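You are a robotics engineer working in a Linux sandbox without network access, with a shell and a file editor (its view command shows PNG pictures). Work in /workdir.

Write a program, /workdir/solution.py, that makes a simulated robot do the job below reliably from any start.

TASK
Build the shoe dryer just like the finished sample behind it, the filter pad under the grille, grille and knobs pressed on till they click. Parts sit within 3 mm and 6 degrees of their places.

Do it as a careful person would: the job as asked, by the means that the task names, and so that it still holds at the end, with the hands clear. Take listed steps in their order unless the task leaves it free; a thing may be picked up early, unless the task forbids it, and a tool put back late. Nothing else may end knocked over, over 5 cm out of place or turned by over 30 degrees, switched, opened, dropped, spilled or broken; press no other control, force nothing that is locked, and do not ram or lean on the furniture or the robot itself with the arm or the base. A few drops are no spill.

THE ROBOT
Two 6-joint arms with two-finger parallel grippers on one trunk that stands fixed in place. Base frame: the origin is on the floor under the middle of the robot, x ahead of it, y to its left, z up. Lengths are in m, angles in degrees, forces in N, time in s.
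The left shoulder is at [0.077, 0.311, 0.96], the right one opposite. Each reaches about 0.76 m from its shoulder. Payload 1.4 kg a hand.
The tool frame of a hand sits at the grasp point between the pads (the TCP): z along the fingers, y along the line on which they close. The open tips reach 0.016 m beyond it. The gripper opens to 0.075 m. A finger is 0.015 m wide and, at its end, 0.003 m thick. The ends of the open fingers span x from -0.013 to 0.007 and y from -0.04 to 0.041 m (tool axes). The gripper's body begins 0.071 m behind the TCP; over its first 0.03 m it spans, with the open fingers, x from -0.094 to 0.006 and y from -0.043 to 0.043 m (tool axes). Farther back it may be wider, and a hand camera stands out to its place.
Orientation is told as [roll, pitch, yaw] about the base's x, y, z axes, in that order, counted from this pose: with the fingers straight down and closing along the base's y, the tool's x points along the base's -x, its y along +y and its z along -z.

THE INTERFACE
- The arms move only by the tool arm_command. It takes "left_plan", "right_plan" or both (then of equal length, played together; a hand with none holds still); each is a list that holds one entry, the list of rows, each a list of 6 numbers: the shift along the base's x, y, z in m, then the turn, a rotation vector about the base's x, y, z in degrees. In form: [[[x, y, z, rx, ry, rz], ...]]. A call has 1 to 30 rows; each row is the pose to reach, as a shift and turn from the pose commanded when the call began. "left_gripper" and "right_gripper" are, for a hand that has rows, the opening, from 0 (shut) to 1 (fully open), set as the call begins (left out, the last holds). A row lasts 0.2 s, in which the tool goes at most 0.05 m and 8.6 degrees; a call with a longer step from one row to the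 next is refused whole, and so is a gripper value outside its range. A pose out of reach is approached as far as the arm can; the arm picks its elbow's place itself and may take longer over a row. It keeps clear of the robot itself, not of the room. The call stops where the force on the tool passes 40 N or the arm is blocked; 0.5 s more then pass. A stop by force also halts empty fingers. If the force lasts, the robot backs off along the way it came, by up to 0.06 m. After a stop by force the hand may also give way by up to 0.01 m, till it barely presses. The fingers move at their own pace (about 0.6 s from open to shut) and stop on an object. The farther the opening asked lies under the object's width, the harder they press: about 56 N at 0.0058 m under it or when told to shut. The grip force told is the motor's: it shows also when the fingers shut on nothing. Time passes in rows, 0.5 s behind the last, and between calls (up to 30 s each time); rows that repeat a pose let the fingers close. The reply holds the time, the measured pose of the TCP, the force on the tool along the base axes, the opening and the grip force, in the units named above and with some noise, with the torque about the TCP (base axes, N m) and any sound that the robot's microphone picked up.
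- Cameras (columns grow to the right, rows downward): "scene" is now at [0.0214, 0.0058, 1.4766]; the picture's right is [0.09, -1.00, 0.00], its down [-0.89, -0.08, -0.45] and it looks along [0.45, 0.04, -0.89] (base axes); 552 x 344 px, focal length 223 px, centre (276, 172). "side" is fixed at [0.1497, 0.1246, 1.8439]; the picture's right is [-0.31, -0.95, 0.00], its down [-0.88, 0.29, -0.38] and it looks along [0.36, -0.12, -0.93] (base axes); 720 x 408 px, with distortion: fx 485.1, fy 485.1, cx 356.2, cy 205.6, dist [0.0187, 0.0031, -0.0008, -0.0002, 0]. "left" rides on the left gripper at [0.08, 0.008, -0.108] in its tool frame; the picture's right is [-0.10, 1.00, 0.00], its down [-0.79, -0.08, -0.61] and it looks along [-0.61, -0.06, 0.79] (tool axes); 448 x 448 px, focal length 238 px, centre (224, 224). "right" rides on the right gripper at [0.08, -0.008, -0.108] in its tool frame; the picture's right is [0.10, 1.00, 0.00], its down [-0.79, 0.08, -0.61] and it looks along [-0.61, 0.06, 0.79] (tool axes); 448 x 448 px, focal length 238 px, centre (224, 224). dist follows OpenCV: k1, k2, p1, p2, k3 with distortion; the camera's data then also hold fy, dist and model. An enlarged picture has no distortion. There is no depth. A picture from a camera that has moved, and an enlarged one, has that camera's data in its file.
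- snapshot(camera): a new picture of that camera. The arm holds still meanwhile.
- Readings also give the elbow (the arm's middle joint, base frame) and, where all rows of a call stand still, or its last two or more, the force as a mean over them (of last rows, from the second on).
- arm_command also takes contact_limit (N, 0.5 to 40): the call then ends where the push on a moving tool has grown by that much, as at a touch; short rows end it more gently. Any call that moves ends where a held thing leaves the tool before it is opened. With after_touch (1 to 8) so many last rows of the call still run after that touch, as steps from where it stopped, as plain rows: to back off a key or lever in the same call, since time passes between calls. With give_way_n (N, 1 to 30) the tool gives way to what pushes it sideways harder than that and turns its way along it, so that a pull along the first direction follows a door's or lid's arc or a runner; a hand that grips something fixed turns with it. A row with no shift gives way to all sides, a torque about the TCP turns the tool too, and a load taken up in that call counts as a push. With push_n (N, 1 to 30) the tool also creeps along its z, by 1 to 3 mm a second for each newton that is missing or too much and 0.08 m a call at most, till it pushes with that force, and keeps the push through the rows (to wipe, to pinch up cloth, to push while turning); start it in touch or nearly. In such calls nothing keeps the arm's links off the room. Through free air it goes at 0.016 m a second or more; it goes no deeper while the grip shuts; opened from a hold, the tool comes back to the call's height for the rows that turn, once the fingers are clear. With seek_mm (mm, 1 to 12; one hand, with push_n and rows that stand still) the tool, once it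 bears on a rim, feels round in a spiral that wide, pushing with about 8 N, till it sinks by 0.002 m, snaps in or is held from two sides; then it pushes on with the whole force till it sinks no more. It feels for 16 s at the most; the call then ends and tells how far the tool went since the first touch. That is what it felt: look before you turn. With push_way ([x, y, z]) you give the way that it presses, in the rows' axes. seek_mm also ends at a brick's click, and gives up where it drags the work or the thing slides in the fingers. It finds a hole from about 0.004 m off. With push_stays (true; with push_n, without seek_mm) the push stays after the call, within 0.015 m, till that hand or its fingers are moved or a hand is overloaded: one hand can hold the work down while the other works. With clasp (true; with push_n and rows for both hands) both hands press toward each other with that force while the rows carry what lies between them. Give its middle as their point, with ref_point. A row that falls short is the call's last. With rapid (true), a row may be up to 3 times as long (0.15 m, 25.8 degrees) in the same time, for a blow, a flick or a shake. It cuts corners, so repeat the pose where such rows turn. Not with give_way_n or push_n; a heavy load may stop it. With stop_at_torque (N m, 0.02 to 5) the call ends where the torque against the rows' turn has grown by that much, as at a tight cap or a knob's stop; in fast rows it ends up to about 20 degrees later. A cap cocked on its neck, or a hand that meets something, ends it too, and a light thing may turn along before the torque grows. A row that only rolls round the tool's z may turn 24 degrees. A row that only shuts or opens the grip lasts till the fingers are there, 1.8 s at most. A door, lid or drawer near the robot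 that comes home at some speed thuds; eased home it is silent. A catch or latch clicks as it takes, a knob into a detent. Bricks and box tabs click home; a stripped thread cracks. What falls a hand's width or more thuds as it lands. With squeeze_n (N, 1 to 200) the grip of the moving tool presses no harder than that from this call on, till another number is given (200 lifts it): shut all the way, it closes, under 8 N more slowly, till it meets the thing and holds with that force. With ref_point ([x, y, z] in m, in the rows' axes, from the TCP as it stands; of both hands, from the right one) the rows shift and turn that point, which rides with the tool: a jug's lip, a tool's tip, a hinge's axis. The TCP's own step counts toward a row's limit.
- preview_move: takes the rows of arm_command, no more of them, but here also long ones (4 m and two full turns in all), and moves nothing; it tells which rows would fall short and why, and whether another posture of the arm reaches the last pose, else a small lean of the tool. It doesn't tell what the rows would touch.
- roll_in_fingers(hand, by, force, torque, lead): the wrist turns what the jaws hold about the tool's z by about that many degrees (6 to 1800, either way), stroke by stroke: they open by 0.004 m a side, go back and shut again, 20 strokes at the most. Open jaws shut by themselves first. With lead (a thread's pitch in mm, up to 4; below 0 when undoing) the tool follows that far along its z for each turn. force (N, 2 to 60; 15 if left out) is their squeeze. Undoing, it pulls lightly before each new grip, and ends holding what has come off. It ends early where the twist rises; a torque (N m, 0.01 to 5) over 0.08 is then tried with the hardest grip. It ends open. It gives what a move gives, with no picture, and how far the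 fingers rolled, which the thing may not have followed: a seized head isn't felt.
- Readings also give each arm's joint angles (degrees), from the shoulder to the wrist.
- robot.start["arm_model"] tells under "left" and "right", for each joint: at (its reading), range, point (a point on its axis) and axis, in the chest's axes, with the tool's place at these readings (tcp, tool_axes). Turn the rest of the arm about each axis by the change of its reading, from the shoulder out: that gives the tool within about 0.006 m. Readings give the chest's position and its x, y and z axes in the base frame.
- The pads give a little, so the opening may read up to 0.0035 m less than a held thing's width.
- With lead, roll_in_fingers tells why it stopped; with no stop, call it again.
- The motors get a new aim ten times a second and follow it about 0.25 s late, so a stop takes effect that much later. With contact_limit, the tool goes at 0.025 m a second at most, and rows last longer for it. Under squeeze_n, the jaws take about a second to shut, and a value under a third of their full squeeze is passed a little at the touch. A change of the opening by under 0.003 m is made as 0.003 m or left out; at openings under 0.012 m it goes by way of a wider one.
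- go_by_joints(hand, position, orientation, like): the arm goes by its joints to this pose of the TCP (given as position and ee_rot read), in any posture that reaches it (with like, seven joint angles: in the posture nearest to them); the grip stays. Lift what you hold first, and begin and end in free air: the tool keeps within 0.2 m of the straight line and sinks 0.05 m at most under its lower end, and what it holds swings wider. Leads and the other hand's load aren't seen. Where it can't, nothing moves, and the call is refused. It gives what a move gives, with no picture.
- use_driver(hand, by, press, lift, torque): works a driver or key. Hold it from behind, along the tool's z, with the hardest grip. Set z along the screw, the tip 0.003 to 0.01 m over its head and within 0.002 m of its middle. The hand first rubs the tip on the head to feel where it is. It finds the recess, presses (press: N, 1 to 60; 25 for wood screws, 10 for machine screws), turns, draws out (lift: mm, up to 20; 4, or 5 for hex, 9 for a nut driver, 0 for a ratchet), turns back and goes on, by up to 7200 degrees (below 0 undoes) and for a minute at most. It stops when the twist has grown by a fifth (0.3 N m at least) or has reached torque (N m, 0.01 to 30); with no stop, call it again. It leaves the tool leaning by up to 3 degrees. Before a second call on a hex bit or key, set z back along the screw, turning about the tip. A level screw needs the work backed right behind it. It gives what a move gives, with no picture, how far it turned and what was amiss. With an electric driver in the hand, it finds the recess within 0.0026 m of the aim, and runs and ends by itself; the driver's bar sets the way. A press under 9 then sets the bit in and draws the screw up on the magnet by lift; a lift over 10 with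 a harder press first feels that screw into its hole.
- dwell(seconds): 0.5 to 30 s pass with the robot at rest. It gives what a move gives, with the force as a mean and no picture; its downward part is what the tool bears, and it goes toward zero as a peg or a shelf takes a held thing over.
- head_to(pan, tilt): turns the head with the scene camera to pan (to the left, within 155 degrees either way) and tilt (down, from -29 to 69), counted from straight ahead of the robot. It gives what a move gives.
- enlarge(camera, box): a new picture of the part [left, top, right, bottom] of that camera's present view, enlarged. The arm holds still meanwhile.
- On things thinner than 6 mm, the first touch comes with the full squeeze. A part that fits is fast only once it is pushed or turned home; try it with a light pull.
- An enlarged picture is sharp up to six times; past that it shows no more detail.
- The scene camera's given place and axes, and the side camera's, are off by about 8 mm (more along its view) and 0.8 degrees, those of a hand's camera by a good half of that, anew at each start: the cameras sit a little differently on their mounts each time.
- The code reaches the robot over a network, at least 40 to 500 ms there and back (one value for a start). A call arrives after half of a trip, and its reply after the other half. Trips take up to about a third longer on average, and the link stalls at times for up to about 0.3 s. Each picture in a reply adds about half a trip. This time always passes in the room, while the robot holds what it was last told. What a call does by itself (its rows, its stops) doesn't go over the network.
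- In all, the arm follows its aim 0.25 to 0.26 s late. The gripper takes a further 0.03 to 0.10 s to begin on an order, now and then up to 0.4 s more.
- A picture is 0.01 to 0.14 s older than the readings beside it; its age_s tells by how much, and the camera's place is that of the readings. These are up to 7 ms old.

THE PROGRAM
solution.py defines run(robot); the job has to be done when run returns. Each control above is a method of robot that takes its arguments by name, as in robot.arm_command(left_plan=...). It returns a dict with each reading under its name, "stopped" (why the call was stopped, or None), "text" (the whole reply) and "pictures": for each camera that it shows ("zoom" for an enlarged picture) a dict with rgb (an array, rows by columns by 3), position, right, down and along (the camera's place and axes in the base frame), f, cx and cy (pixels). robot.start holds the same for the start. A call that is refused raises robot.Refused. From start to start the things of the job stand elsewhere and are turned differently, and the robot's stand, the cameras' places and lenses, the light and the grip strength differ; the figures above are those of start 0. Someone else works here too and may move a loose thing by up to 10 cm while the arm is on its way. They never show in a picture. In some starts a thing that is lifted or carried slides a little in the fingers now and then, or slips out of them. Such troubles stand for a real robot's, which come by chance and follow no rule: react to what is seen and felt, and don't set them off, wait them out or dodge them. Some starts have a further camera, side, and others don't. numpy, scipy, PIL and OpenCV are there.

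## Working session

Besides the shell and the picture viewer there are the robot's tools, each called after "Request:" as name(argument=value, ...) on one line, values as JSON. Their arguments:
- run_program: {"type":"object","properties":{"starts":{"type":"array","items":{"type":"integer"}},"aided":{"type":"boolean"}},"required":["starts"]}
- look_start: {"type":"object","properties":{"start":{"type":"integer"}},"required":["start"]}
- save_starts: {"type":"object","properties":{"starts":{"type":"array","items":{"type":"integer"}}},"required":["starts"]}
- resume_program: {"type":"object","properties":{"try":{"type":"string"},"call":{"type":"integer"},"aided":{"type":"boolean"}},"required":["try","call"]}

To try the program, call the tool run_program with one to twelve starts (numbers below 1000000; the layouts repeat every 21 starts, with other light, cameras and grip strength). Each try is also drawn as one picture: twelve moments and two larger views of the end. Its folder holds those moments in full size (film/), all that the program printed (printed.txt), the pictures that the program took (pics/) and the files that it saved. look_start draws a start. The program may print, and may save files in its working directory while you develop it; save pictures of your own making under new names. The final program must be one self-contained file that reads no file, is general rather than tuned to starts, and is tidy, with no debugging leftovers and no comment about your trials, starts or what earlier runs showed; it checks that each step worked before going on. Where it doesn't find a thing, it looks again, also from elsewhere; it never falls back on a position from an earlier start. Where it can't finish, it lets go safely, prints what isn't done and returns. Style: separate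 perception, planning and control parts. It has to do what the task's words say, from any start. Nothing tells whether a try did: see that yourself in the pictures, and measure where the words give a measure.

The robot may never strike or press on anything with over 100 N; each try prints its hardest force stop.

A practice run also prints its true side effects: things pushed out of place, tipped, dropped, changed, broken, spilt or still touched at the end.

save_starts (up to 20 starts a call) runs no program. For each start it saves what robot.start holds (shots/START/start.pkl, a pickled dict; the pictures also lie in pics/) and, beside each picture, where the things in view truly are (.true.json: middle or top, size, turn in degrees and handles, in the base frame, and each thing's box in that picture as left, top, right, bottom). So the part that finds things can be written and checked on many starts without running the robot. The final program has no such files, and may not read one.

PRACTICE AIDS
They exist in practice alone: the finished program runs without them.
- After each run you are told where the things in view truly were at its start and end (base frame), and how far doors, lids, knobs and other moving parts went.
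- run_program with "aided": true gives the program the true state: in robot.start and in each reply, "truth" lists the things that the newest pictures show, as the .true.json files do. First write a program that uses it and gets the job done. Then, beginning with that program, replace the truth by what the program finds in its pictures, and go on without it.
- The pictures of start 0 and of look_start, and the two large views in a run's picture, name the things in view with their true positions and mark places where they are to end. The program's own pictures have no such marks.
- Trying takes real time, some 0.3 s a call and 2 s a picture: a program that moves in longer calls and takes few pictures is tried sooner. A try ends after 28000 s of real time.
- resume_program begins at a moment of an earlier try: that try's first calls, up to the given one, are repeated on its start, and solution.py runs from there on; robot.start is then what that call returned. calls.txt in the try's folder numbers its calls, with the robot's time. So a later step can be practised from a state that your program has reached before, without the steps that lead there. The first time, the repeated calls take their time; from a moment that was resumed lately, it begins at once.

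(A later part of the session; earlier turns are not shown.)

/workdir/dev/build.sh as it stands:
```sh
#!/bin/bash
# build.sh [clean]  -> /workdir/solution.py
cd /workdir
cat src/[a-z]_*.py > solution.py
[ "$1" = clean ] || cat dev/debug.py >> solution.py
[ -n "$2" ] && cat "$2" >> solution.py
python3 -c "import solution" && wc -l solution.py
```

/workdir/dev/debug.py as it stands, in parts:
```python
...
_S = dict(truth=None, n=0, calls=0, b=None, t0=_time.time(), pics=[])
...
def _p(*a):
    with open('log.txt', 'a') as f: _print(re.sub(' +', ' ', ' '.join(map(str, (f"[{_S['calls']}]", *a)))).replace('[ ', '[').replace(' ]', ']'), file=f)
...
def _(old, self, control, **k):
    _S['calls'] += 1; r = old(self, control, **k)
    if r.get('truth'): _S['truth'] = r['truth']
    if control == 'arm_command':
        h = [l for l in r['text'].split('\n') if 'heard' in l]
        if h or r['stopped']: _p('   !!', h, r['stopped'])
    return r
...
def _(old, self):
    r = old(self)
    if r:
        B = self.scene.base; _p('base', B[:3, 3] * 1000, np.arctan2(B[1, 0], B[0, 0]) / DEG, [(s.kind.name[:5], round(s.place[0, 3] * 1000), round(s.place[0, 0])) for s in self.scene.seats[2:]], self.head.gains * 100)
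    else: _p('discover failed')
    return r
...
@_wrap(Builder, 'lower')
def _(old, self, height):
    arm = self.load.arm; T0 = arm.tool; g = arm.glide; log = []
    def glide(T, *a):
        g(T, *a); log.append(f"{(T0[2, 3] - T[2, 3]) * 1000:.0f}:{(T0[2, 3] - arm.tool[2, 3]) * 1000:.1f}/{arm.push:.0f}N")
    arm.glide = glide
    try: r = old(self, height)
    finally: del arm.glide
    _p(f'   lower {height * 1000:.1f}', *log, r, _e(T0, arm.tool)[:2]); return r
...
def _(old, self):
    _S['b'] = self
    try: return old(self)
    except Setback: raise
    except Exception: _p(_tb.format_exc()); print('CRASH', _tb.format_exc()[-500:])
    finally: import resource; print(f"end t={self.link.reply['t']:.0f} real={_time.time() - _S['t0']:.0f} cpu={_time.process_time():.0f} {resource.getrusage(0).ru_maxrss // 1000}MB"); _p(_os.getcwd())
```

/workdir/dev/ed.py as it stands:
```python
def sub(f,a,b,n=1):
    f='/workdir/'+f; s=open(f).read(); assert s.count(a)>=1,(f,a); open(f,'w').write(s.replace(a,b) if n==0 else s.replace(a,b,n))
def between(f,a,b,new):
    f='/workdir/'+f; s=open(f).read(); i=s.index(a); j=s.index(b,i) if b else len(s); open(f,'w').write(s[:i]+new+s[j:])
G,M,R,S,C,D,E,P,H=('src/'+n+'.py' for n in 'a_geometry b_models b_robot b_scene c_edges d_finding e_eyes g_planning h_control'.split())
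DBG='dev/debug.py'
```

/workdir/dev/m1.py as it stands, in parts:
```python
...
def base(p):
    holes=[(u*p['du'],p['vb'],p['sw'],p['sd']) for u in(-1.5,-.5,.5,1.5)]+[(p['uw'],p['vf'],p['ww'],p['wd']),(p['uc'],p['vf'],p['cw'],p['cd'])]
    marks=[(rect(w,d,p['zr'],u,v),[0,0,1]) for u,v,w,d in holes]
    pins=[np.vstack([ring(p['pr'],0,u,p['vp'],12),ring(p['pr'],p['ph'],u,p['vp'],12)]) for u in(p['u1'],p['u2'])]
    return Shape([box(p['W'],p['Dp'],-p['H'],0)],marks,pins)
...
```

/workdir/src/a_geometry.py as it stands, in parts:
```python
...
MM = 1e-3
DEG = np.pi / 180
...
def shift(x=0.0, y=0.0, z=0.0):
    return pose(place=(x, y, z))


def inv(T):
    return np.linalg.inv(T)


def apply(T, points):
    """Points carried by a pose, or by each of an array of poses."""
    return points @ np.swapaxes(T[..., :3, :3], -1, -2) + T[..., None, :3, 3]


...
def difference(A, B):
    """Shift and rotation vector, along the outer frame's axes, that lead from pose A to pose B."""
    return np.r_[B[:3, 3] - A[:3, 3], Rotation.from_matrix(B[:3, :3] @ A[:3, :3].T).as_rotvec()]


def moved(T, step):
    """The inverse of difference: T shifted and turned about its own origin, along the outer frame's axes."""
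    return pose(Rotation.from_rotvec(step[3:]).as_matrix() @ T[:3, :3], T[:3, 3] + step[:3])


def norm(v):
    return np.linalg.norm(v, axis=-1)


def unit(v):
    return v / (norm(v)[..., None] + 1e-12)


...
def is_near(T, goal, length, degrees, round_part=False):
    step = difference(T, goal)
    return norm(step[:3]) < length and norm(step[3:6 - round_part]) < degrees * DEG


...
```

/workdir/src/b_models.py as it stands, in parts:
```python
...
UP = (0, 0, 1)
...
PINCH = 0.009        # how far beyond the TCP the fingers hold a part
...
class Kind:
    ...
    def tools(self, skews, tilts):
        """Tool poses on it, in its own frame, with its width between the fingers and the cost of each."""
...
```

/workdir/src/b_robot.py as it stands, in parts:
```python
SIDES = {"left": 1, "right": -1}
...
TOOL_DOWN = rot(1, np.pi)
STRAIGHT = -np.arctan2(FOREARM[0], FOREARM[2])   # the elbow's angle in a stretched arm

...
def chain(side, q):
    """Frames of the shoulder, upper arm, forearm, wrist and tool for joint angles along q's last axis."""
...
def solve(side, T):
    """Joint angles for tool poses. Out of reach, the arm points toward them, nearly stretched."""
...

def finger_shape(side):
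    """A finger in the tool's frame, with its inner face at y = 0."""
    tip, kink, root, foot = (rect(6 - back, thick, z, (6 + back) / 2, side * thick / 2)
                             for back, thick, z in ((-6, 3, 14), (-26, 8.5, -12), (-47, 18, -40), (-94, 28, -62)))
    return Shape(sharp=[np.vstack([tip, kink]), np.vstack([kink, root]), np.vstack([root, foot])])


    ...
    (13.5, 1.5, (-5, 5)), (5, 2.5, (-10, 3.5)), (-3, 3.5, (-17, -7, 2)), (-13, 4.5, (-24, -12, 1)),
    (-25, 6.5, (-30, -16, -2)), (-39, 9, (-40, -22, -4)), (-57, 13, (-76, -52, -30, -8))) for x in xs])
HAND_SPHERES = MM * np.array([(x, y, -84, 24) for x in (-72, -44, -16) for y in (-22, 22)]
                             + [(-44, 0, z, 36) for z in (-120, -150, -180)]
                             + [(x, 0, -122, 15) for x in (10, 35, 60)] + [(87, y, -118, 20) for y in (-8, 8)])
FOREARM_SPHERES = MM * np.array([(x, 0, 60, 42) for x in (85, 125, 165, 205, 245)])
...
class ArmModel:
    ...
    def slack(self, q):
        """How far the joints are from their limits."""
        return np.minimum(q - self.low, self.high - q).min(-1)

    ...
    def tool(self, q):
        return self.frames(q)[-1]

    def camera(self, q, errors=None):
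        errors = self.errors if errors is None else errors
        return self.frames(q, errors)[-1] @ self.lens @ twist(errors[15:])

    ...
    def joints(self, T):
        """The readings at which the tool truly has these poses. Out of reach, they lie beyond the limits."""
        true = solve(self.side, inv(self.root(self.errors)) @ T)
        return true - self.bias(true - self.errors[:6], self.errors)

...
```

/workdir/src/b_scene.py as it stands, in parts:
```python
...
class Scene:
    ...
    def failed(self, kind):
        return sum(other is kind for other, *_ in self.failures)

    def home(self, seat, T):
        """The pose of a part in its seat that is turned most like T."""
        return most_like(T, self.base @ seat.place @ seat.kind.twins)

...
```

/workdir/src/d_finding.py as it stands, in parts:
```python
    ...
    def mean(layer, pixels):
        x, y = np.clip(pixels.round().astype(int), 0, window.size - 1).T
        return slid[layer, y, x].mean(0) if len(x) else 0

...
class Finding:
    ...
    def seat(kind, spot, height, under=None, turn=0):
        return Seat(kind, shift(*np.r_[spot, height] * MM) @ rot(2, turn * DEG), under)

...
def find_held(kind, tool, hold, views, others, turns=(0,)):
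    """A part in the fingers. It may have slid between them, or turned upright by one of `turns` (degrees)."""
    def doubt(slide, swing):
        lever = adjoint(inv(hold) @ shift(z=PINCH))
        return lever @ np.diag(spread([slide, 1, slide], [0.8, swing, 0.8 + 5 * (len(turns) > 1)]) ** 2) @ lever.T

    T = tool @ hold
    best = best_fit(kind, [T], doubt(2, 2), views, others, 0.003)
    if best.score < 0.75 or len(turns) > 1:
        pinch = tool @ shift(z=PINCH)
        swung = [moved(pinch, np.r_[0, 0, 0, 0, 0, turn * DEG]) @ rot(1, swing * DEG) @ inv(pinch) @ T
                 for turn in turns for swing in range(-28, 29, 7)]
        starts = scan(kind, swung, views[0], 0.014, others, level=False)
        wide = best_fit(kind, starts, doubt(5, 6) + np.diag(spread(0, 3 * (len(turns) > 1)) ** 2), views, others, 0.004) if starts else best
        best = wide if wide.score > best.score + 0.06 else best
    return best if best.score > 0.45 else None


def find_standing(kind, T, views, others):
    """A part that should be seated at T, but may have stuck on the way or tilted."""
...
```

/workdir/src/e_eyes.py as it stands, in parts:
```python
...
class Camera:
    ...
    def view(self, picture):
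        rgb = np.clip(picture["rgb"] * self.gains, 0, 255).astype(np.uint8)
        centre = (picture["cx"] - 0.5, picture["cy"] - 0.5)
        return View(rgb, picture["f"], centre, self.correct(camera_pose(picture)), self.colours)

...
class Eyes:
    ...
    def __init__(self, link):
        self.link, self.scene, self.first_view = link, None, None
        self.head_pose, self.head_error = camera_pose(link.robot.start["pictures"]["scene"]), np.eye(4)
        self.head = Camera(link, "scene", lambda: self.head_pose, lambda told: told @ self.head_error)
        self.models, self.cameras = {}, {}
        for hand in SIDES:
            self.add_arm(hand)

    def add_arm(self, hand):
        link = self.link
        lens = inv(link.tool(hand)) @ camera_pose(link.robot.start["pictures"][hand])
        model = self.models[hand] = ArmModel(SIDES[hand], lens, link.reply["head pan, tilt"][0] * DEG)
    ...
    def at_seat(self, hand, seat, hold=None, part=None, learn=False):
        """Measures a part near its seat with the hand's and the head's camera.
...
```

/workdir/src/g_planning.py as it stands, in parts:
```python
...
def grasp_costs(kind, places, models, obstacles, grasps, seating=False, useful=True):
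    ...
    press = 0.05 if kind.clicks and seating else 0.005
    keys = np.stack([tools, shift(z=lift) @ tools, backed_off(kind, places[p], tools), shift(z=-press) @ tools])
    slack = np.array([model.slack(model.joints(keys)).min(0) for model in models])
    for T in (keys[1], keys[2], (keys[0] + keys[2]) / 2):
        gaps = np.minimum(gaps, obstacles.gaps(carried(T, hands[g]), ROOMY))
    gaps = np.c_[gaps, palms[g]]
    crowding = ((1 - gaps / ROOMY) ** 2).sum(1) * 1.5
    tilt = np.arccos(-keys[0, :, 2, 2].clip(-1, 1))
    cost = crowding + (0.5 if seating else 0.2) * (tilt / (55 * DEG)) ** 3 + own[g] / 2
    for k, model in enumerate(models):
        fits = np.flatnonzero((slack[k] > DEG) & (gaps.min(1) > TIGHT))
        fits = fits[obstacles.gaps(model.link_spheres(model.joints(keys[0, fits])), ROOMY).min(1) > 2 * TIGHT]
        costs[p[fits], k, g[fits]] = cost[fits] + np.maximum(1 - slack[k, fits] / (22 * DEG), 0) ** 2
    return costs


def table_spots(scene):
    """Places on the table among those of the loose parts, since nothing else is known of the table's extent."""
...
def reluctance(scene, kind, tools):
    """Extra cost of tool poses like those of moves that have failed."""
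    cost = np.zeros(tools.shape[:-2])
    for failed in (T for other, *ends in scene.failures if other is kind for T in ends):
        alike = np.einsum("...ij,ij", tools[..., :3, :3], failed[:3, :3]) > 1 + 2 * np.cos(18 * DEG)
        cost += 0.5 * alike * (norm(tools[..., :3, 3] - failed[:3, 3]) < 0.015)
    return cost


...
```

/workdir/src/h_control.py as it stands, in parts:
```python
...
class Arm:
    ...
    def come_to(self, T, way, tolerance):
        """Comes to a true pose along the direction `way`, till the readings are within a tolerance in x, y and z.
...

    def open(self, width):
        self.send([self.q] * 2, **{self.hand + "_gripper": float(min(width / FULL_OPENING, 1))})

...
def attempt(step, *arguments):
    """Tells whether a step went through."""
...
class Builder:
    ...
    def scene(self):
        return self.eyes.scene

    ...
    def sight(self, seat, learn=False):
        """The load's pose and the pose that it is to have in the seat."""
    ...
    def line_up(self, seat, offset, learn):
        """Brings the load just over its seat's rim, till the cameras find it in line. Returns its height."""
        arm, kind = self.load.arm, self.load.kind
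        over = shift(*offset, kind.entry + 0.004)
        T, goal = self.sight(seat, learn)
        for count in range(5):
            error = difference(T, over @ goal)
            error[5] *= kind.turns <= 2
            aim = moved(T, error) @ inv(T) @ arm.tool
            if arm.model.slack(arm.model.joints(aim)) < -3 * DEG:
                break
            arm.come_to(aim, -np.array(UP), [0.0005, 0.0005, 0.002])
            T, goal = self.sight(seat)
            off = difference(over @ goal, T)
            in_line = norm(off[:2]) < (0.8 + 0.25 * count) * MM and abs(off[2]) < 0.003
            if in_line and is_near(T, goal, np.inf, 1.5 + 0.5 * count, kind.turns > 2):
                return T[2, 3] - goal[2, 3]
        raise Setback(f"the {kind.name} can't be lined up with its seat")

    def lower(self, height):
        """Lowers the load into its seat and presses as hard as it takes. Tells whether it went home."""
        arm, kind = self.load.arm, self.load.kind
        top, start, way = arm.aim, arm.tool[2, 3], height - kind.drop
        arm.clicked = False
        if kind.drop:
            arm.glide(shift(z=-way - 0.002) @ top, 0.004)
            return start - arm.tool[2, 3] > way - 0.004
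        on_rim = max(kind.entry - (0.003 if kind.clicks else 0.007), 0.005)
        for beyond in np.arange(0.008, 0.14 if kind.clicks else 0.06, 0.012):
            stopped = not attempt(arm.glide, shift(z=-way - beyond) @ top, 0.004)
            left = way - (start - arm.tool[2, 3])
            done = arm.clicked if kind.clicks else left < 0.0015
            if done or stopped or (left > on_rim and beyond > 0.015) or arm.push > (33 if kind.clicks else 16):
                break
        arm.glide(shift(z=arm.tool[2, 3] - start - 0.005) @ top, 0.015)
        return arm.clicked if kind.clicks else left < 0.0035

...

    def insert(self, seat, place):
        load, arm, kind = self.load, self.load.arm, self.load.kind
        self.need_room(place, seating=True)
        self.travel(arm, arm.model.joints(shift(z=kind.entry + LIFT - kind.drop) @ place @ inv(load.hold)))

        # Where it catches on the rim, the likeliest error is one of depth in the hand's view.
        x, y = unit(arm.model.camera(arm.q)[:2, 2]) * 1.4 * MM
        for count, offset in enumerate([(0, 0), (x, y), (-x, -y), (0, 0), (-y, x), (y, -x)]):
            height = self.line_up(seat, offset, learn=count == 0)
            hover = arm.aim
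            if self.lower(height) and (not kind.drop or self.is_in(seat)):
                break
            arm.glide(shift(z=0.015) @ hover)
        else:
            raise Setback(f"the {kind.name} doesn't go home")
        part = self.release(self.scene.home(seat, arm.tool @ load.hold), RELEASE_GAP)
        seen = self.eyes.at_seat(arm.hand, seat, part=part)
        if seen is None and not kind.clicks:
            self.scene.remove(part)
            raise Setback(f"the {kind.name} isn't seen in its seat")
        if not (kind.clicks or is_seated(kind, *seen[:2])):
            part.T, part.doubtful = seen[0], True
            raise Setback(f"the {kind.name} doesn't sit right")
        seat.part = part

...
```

View /workdir/v/a.png

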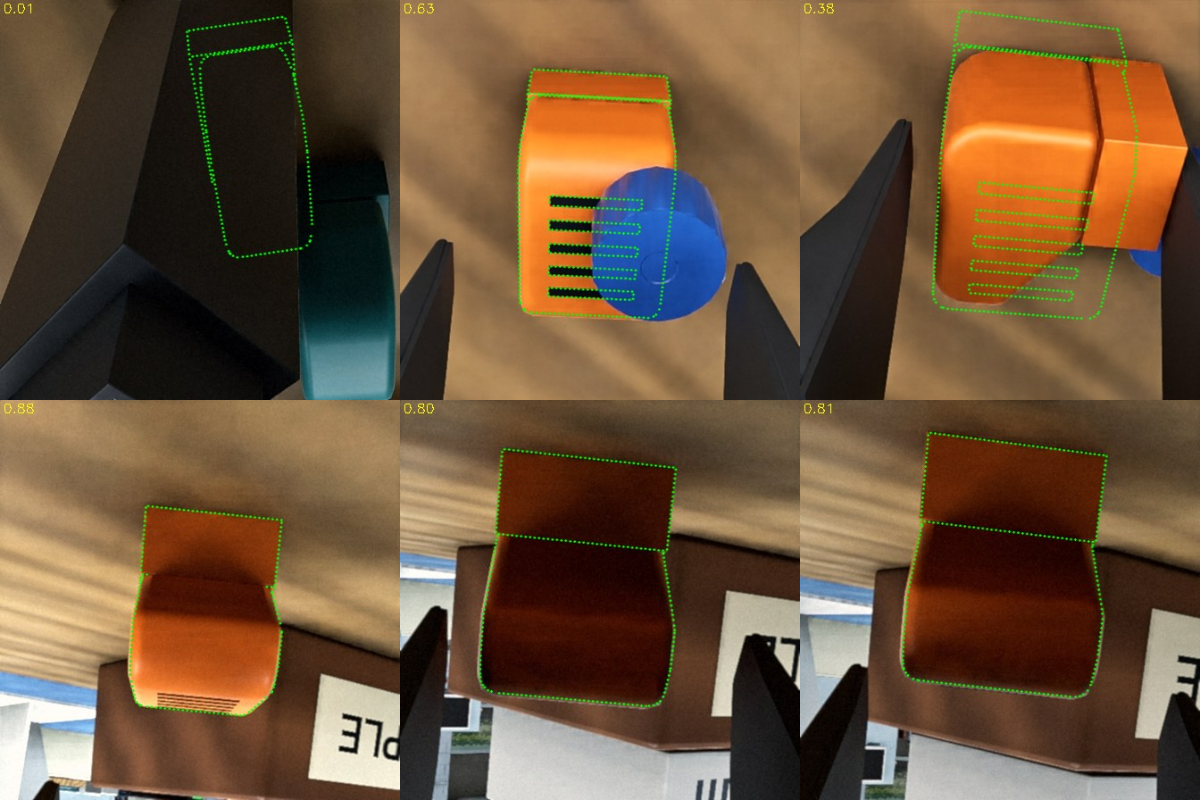

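```bash
cd /workdir/dev; cat plan_all.sh; cat t16.py; cat > e1.py <<'E'
from ed import *
# ---- pressing
sub(R, '''def finger_shape(side):''', '''def pressing(side, q, sideways):
    """By how much to command the joints beyond q for each newton with which the fingers are to press downward.

    A command that goes straight down also pushes along a slanting hand, which may slide the work over the table.
    That share of the push is held to `sideways`.
    """
    pinches = (chain(side, q + 1e-5 * np.eye(7, 6))[-1] @ shift(z=PINCH))[:, :3, 3]
    J = (pinches[:6] - pinches[6]).T / 1e-5
    force = np.linalg.solve(J / STIFFNESS @ J.T, UP)
    force /= -force[2]
    force[:2] /= max(norm(force[:2]) / sideways, 1)
    return force @ J / STIFFNESS


def finger_shape(side):''')
sub(R, '''STRAIGHT = -np''', '''STIFFNESS = np.array([75, 75, 75, 14, 10, 10])   # of the joints, in N m per radian
STRAIGHT = -np''')
between(H, '    def lower(self, height):', '    def insert(self', '''    def lower(self, height, count):
        """Lowers the load into its seat. Tells whether it went home."""
        arm, kind = self.load.arm, self.load.kind
        top, start, way = arm.aim, arm.tool[2, 3], height - kind.drop
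        arm.clicked = False
        if kind.drop:
            arm.glide(shift(z=-way - 0.002) @ top, 0.004)
            return start - arm.tool[2, 3] > way - 0.004
        on_rim = max(kind.entry - (0.003 if kind.clicks else 0.007), 0.005)
        for beyond in np.arange(0.008, 0.03 if kind.clicks else 0.06, 0.012):
            stopped = not attempt(arm.glide, shift(z=-way - beyond) @ top, 0.004)
            left = way - (start - arm.tool[2, 3])
            near = left < (on_rim if kind.clicks else 0.0015)
            if near or stopped or (left > on_rim and beyond > 0.015) or arm.push > 16:
                break
        if kind.clicks and near and not stopped:
            attempt(arm.press_till_click, 0.65 + 0.15 * count)
        arm.glide(shift(z=arm.tool[2, 3] - start - 0.005) @ top, 0.015)
        return arm.clicked if kind.clicks else left < 0.0035

    def is_in(self, seat):
        """Looks whether the whole foot of a load that is to fall the rest of its way has entered its seat."""
        load = self.load
        seen = self.eyes.at_seat(load.arm.hand, seat, hold=load.hold)
        return seen is None or np.sort(apply(seen[0], load.kind.shape.corners)[:, 2])[3] < self.scene.base[2, 3] - MM

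''')
sub(H, '''    def open(self, width):''', '''    def press_till_click(self, sideways):
        """Presses down on what the hand bears on, harder and harder."""
        touching, per_newton = self.q, pressing(self.model.side, self.link.joints(self.hand), sideways)
        for force in range(3, 37, 3):
            if self.clicked or self.push > 33:
                break
            self.send(touching + np.minimum(force + np.arange(-2, 3), force)[:, None] * per_newton)
        self.send(np.linspace(self.q, touching, 6))

    def open(self, width):''')
between(H, '        # Where it catches on the rim', '            hover = arm.aim', '''        # A slanting hand pushes forward as it bears on a rim, and the likeliest error is one of depth in its view.
        behind, (x, y) = -1.2 * MM * arm.aim[:2, 2], unit(arm.model.camera(arm.q)[:2, 2]) * 1.4 * MM
        for count, offset in enumerate([(0, 0), (-x, -y), (x, y), (-x, -y), (-y, x), (y, -x)]):
            height = self.line_up(seat, behind + offset, learn=count == 0)
''')
sub(H, 'if self.lower(height) and', 'if self.lower(height, count) and')
between(H, '        T, goal = self.sight(seat, learn)', '            T, goal = self.sight(seat)', '''        (T, goal), aims = self.sight(seat, learn), []
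        for count in range(8):
            error = difference(T, over @ goal)
            error[5] *= kind.turns <= 2
            aim = moved(T, error) @ inv(T) @ arm.tool

            # The joints' play scatters where the load comes to rest, so aims that nearly agree are averaged.
            aims = [other for other in aims[-2:] if count > 1 and is_near(other, aim, 0.003, 1.5)] + [aim]
            aim = moved(aim, np.mean([difference(aim, other) for other in aims], axis=0))
            if arm.model.slack(arm.model.joints(aim)) < -3 * DEG:
                break
            arm.come_to(aim, -np.array(UP), [0.0005, 0.0005, 0.002])
''')
sub(H, 'is_near(T, goal, np.inf, 1.5 + 0.5 * count,', 'is_near(T, goal, np.inf, 1.5 + 0.3 * count,')
# ---- planning
sub(P, '''    cost = crowding + (0.5 if seating else 0.2) * (tilt / (55 * DEG)) ** 3 + own[g] / 2
''', '''    cost = crowding + (0.5 if seating else 0.2) * (tilt / (55 * DEG)) ** 3 + own[g] / 2
    if seating and kind.clicks:
        cost += (tilt / (46 * DEG)) ** 6
''')
between(P, '        alike = np.einsum', '    return cost\n\n\ndef first_move', '''        as_slanted = tools[..., 2, :3] @ failed[2, :3] > np.cos(4 * DEG)
        alike = np.einsum("...ij,ij", tools[..., :3, :3], failed[:3, :3]) > 1 + 2 * np.cos(18 * DEG)
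        cost += 0.15 * as_slanted + 0.5 * alike * (norm(tools[..., :3, 3] - failed[:3, 3]) < 0.015)
''')
sub(R, '(-57, 13, (-76, -52, -30, -8))', '(-57, 13, (-84, -58, -32, -8))')
sub(R, '(87, y, -118, 20)', '(89, y, -116, 21)')
# ---- holds
sub(D, '''        best = wide if wide.score > best.score + 0.06 else best
    return best if best.score > 0.45 else None


def find_standing''', '''        farther = norm(apply(wide.T, kind.shape.corners) - apply(best.T, kind.shape.corners)).mean()
        best = wide if wide.score > best.score + 0.06 + min(farther / 0.13, 0.12) else best
    return best if best.score > 0.45 else None


def find_standing''')
# ---- debug
sub(DBG, '''def _(old, self, height):
    arm = self.load.arm; T0 = arm.tool; g = arm.glide; log = []
    def glide(T, *a):
        g(T, *a); log.append(f"{(T0[2, 3] - T[2, 3]) * 1000:.0f}:{(T0[2, 3] - arm.tool[2, 3]) * 1000:.1f}/{arm.push:.0f}N")
    arm.glide = glide
    try: r = old(self, height)
    finally: del arm.glide''', '''def _(old, self, height, count):
    arm = self.load.arm; T0 = arm.tool; g = arm.send; log = []; _S['lower'] = True
    def send(qs, **k):
        g(qs, **k); F = self.link.reply[arm.hand + '_ft_force']; log.append(f"{norm(difference(T0, arm.aim)[:3]) * 1000:.0f}:{(T0[2, 3] - arm.tool[2, 3]) * 1000:.1f}/{F[2]:.0f},{np.hypot(*F[:2]):.0f}N")
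    arm.send = send
    try: r = old(self, height, count)
    finally: del arm.send; _S['lower'] = False''')
sub(DBG, '''        if h or r['stopped']''', '''        for hand in SIDES:
            F = np.array(r[hand + '_ft_force'])
            if hand + '_plan' in k and not _S.get('lower'):
                _S.setdefault('F', []).append(norm(F))
                if norm(F) > 12: _p('   force', hand, F, [f.name for f in _tb.extract_stack() if f.name not in ('_', '<lambda>')][-4:-1])
        if h or r['stopped']''')
sub(DBG, '''_p(_os.getcwd())''', '''_p('forces', np.percentile(_S['F'], [50, 90, 99, 100]))''')
E
python3 e1.py; cd ..; dev/build.sh; grep -n "^UP\|^PINCH\|corners" src/a_geometry.py src/b_models.py
```

```text
(OMP_NUM_THREADS=1 timeout 570 python3 t16.py $1 > /tmp/a.txt 2>&1 & OMP_NUM_THREADS=1 timeout 570 python3 t16.py $2 > /tmp/b.txt 2>&1; wait); cat /tmp/a.txt /tmp/b.txt
from t7 import *
def scene_of(s):
    B=pickle.load(open('bases.pkl','rb'))[s];seats=std_seats();S=B@shift(0,.29,.068)
    sc=Scene(B,[(PLINTH,S),(BASE,S)]+[(x.kind.shape,S@x.place) for x in seats],seats)
    seen=[]
    for t in truth(s):
        if t['name'] in KINDS and not any(norm(np.array(t['centre'])-c)<.01 for c in seen):
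            seen.append(t['centre']);sc.parts.append(Part(KINDS[t['name']],tpose(t)))
    sc.spots=table_spots(sc)
    return sc,[ArmModel(k,np.eye(4),np.arctan2(B[1,1],B[0,1])) for k in SIDES.values()]
def tl(T): return round(np.degrees(np.arccos(-T[2,2]))*(1 if T[2,0]<=0 else -1))
if __name__=='__main__':
  for s in map(int,sys.argv[1:]):
    sc,M=scene_of(s);t0=time.time();out=[];bad=0
    for n in range(30):
        if not sc.open_seats: break
        m=next_move(sc,M)
        if m is None: out.append('STUCK '+str([x.kind.name for x in sc.open_seats]));break
        mod=M[m.arm];k=m.part.kind
        q=[parked(mod),mod.joints(backed_off(k,m.part.T,m.part.T@m.grasp)),mod.joints(shift(z=LIFT)@m.part.T@m.grasp),mod.joints(shift(z=LIFT+k.entry*bool(m.seat))@m.place@m.grasp),mod.joints(backed_off(k,m.place,m.place@m.grasp))]
        r1=route(mod,q[0],q[1],hand_spheres(m.width+.02),Obstacles.of(sc))
        body=np.vstack([hand_spheres(m.width),np.c_[apply(inv(m.grasp),k.shape.skin),np.zeros(len(k.shape.skin))]])
        r2=route(mod,q[2],q[3],body,Obstacles.of(sc,[m.part]))
        out.append(f"{k.name.replace('filter ','')[:3]}{'LR'[m.arm]}{'' if m.seat else '*'}{'~' if m.skewed else ''}:{m.cost:.1f}/{tl(m.part.T@m.grasp)}>{tl(m.place@m.grasp)}")
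        m.part.T=m.place
        if m.seat: m.seat.part=m.part
        r3=route(mod,q[4],q[0],hand_spheres(m.width+.008),Obstacles.of(sc))
        if any(r is None for r in(r1,r2,r3)): out[-1]+=' NOROUTE'+str([r is None for r in(r1,r2,r3)])
    print(s,len(sc.parts),f'{time.time()-t0:.0f}s',len(out),' '.join(out),flush=True)
2582 solution.py
src/a_geometry.py:139:def rounded(corners, radius):
src/a_geometry.py:140:    """Points whose hull is that of the corners, grown by the radius."""
src/a_geometry.py:142:    return (corners[:, None] + radius * unit(np.array(ball, float))).reshape(-1, 3)
src/b_models.py:12:    for a, (corners, neighbours) in enumerate(zip(hull.simplices, hull.neighbors)):
src/b_models.py:15:                yield hull.points[np.delete(corners, k)], normals[[a, b]]
src/b_models.py:37:                corners = polygon[::sense] * MM
src/b_models.py:38:                edges += [(ends, [normal, normal], role) for ends in zip(corners, np.roll(corners, -1, axis=0))]
src/b_models.py:49:    def corners(self):
src/b_models.py:63:UP = (0, 0, 1)
src/b_models.py:65:PINCH = 0.009        # how far beyond the TCP the fingers hold a part
```

```bash
cd /workdir; sed -n 46,56p src/b_models.py; cd dev; ./plan_all.sh "0 1 2 3 4 5 6 7 8 9" "10 11 12 13 14 15 16 17 18 19"
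```

```text
        return apply(T, self.points)[..., 2].min(-1)

    @cached_property
    def corners(self):
        return np.array(list(itertools.product(*zip(self.low, self.high))))

    @cached_property
    def skin(self):
        """Points about 1 cm apart on the boxes round its solids."""
        points = []
        for solid in self.solids:bash: ./plan_all.sh: Permission denied
```

```bash
cd /workdir/dev; bash plan_all.sh "0 1 2 3 4 5 6 7 8 9" "10 11 12 13 14 15 16 17 18 19"
```

```text
0 13 24s 15 padL:1.5/5>5 griL:1.6/0>0 heaL:1.5/15>15 timR:1.3/0>0 cedR:1.3/30>30 shoL:1.1/30>30 shoR:1.1/25>25 mitL:1.2/35>35 mitR:1.3/30>30 lonL:1.1/25>25 lonL:2.0/55>55 shoR*:2.1/10>10 shoL:1.1/25>25 shoL*:2.1/15>15 shoL:1.1/30>30
1 13 34s 18 padR:3.1/20>20 griR:1.8/15>15 heaR:2.1/35>35 timR:1.3/0>0 cedR:1.1/10>10 shoR:1.1/30>30 shoR*:2.1/20>20 shoR:1.1/25>25 mitR:1.5/30>30 mitL*:2.3/0>0 mitR:1.3/25>25 lonR:1.2/35>35 lonR*:3.9/70>70 lonR:1.5/30>30 shoR*:2.3/0>0 shoR:1.3/40>40 shoL*:2.4/45>45 shoR:1.2/35>35
2 13 34s 17 padR:1.5/5>5 shoR*:1.9/40>40 griR:1.8/5>5 heaR:1.5/20>20 timR:1.3/0>0 cedR:1.1/5>5 shoR:1.0/15>15 shoR:1.1/25>25 mitR:1.4/-30>-30 lonL*:1.0/20>20 mitL*:2.3/15>15 mitR:1.2/20>20 lonR:1.1/30>30 lonR:1.4/30>30 shoR:1.2/35>35 shoL*:2.1/0>0 shoR:1.1/30>30
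3 13 21s 14 padL:1.4/0>0 griL:1.9/15>15 heaL:1.3/0>0 timL:1.6/20>20 cedL:2.2/55>55 shoL*:1.5/35>35 shoL:1.0/20>20 shoL:1.2/30>30 mitL:1.0/15>15 mitL:1.2/35>35 lonL:1.0/10>10 lonL:1.1/20>20 shoL:1.0/15>15 shoL:1.7/0>0
4 13 37s 16 padL:1.6/15>15 griL:1.8/10>10 heaL:1.8/30>30 timR:1.3/0>0 cedR:1.2/25>25 shoL:1.4/45>45 shoL*:3.1/45>45 shoR:1.1/20>20 mitR:1.7/35>35 mitL*:3.3/45>45 mitR:1.3/25>25 lonL:1.1/30>30 lonL:1.5/40>40 shoL:1.6/35>35 shoR*:2.4/0>0 shoL:1.4/40>40
5 13 30s 18 padR:1.7/25>25 griR:2.2/30>30 heaL:2.3/40>40 timR:1.3/0>0 cedR:1.1/15>15 shoR:1.1/30>30 shoL*:2.1/20>20 shoR:1.1/25>25 mitR:1.2/35>35 mitL*:2.4/25>25 mitR:1.3/30>30 lonR*:2.3/20>20 lonL:1.3/40>40 lonL*:3.3/60>60 lonR:1.5/40>40 shoL:1.4/45>45 shoR*:2.4/-5>-5 shoR:1.4/45>45
6 13 27s 15 padR:1.8/30>30 griL:1.7/10>10 heaL:1.6/25>25 timR:1.3/0>0 cedR:1.1/20>20 shoR:1.5/45>45 shoL:1.7/55>55 mitR:1.2/35>35 mitL*:2.3/0>0 mitR:1.3/25>25 lonL:1.1/30>30 lonL:2.0/55>55 shoL:1.2/35>35 shoR*:2.3/0>0 shoL:1.3/40>40
7 13 21s 17 padR*:2.9/15>15 padR:1.8/30>30 griR*:4.9/15>15 griR:2.9/-35>-35 heaR:2.6/35>35 timR:1.6/25>25 cedR:1.7/45>45 shoR:1.3/35>35 shoR:2.4/35>35 mitR:1.3/40>40 mitR:1.5/40>40 lonR:1.5/50>50 lonL*:2.9/45>45 lonR:1.7/45>45 shoR:1.8/55>55 shoL*:2.5/10>10 shoR:1.5/50>50
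8 13 27s 15 padR:1.5/10>10 griR:1.6/0>0 heaR:1.3/0>0 timR:1.3/0>0 cedR:1.4/40>40 shoR:1.0/10>10 shoR:1.3/20>20 mitR:1.0/15>15 mitR:1.2/15>15 lonR:1.1/30>30 lonL*:2.7/55>55 lonR:1.3/15>15 shoR:1.1/30>30 shoR*:2.0/-10>-10 shoR:1.0/20>20
9 13 22s 15 padL:1.4/0>0 griL:1.6/0>0 heaL:1.4/-10>-10 timR:1.5/-15>-15 cedR:1.5/40>40 shoL:1.1/30>30 shoR:1.2/35>35 mitL*:2.3/45>45 mitL:1.2/35>35 mitL:1.6/45>45 lonL:1.0/20>20 lonR:3.1/70>70 shoL:1.1/25>25 shoR*:3.8/55>55 shoL:1.1/30>30
10 13 27s 17 padR:1.6/20>20 griL:1.9/20>20 heaR:1.8/30>30 timR:1.3/0>0 cedR:1.1/10>10 shoR:1.1/25>25 shoL*:2.1/20>20 shoR:1.0/20>20 mitR:1.1/30>30 mitL*:2.3/0>0 mitR:1.3/25>25 lonR:1.4/40>40 lonL*:3.0/50>50 lonR:1.5/35>35 shoR:1.9/55>55 shoL*:2.3/15>15 shoR:1.3/40>40
11 13 27s 18 padL:1.7/25>25 griL:2.0/25>25 heaL:1.9/30>30 timR:1.5/15>15 cedR*~:3.7/55>55 cedL:1.3/30>30 shoR:1.2/35>35 shoL*:2.6/40>40 shoR:1.1/30>30 mitL*:2.3/0>0 mitR:1.3/40>40 mitR*:3.7/40>40 mitR:1.4/35>35 lonL:1.2/35>35 lonR:1.8/50>50 shoL:1.3/40>40 shoR*:2.4/0>0 shoL:1.4/45>45
12 13 14s 16 padR:1.8/30>30 griL:4.1/40>40 heaR:1.9/30>30 timR:1.5/20>20 cedR:1.2/25>25 shoR:1.7/35>35 shoL*:2.2/20>20 shoR:1.2/35>35 mitR:1.3/40>40 mitL*:4.0/60>60 mitR:1.5/40>40 lonR:2.5/65>65 lonR*:3.0/45>45 lonR:1.7/45>45 shoR:1.9/55>55 shoR:1.5/50>50
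13 13 25s 16 padR:1.6/15>15 griR:1.8/15>15 heaR:1.3/0>0 timR:1.3/0>0 shoR*:1.0/10>10 cedR:1.5/45>45 shoR:1.1/25>25 shoR:1.1/25>25 mitR:1.2/30>30 mitL*:2.3/10>10 mitR:1.3/25>25 lonR:1.2/35>35 lonR:1.8/45>45 shoR:1.3/40>40 shoL*:2.6/50>50 shoR:1.2/35>35
14 13 24s 18 padR:2.4/50>50 griL:3.4/30>30 heaL:2.4/40>40 timR:1.8/30>30 cedR:1.4/40>40 shoR:1.6/50>50 shoL*~:4.0/61>61 lonR*:1.0/15>15 shoR:1.4/45>45 mitL*:2.7/15>15 mitR:1.7/55>55 mitR:2.1/45>45 lonL:1.4/45>45 lonR:2.2/60>60 shoL:1.6/50>50 shoR*~:3.9/58>58 shoL*:2.8/0>0 shoL:1.8/55>55
15 13 14s 13 padL:1.5/10>10 griL:1.7/10>10 heaL:1.6/25>25 timR:1.3/0>0 cedR:1.1/20>20 shoL:1.5/50>50 shoR:1.9/60>60 mitR:1.2/35>35 mitR:2.2/45>45 lonL:1.2/35>35 lonR:1.6/40>40 shoL:1.6/30>30 shoR:1.4/45>45
16 13 22s 14 padR:1.5/10>10 griR:1.7/10>10 heaR:1.5/15>15 timR:1.3/0>0 cedR:1.1/5>5 shoR:1.0/15>15 shoL*:2.0/0>0 shoR:1.0/15>15 mitR:1.0/20>20 mitR:1.7/45>45 lonL:1.3/40>40 lonR:1.5/40>40 shoL:1.4/45>45 shoR:1.7/-40>-40
17 13 42s 15 padL:1.5/0>0 griL:1.6/0>0 heaL:1.4/0>0 timR:1.4/-5>-5 cedR:1.3/35>35 shoL:1.1/25>25 shoR:1.1/30>30 mitL:1.1/30>30 mitR:1.4/35>35 lonL:1.8/40>40 lonR:2.0/55>55 shoL*:2.1/0>0 shoL:1.1/25>25 shoR*:2.1/5>5 shoL:1.1/25>25
18 13 29s 17 padR:1.5/10>10 griR:1.7/10>10 heaR:1.8/25>25 timR:1.3/0>0 cedR:1.1/15>15 shoR:1.2/35>35 shoR:2.4/45>45 mitR:1.1/25>25 lonL*:1.1/35>35 mitL*:2.8/40>40 mitR:1.2/20>20 lonR:1.2/35>35 lonR*:2.5/25>25 lonR:1.4/30>30 shoR:1.9/35>35 shoL*:2.2/15>15 shoR:1.2/30>30
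19 13 14s 13 padL:1.9/35>35 griL:1.7/5>5 heaL:1.5/20>20 timR:1.3/0>0 cedR:1.3/30>30 shoR:1.2/35>35 shoL:1.4/45>45 mitL:1.3/40>40 mitR:1.4/30>30 lonL:1.1/25>25 lonR:1.8/50>50 shoL:1.1/30>30 shoL:1.3/40>40
```

```bash
cd /workdir; awk '/^Mem/{m=$3} /robot_link/{n++} /^[0-9][0-9]:/{if(t)printf "%s:%d:%d ",t,n,m; t=substr($1,1,5);n=0}' /tmp/mon.txt; echo; df -h /workdir | tail -1; du -sh runs; pgrep -af "sleep|mon" | head
```

```text
15:30:3:517 15:31:3:1336 15:32:3:1415 15:33:3:1524 15:34:3:1457 15:35:3:1462 15:36:3:1446 15:37:3:1582 15:38:3:1621 15:39:3:1217 15:40:3:1162 15:41:3:1163 15:42:3:1112 15:43:3:1145 15:44:3:1167 15:45:3:1612 15:46:3:1385 15:47:3:1292 15:48:3:1132 15:49:3:1255 15:50:3:1180 15:51:3:1451 15:52:3:1315 15:53:3:1198 15:54:3:1141 15:55:3:943 15:56:3:789 15:57:3:764 15:58:3:785 15:59:3:831 16:00:3:809 16:01:3:737 16:02:3:823 16:03:3:820 16:04:3:738 16:05:3:846 16:06:3:825 16:07:3:819 16:08:3:908 
/dev/vda        252G  3.9G   78G   5% /
2.3G	runs
4226 [kdamond.0]
```

```bash
cd /workdir; rm -rf runs/00* runs/01[0-7]*; dev/build.sh
```

```text
2582 solution.py
```

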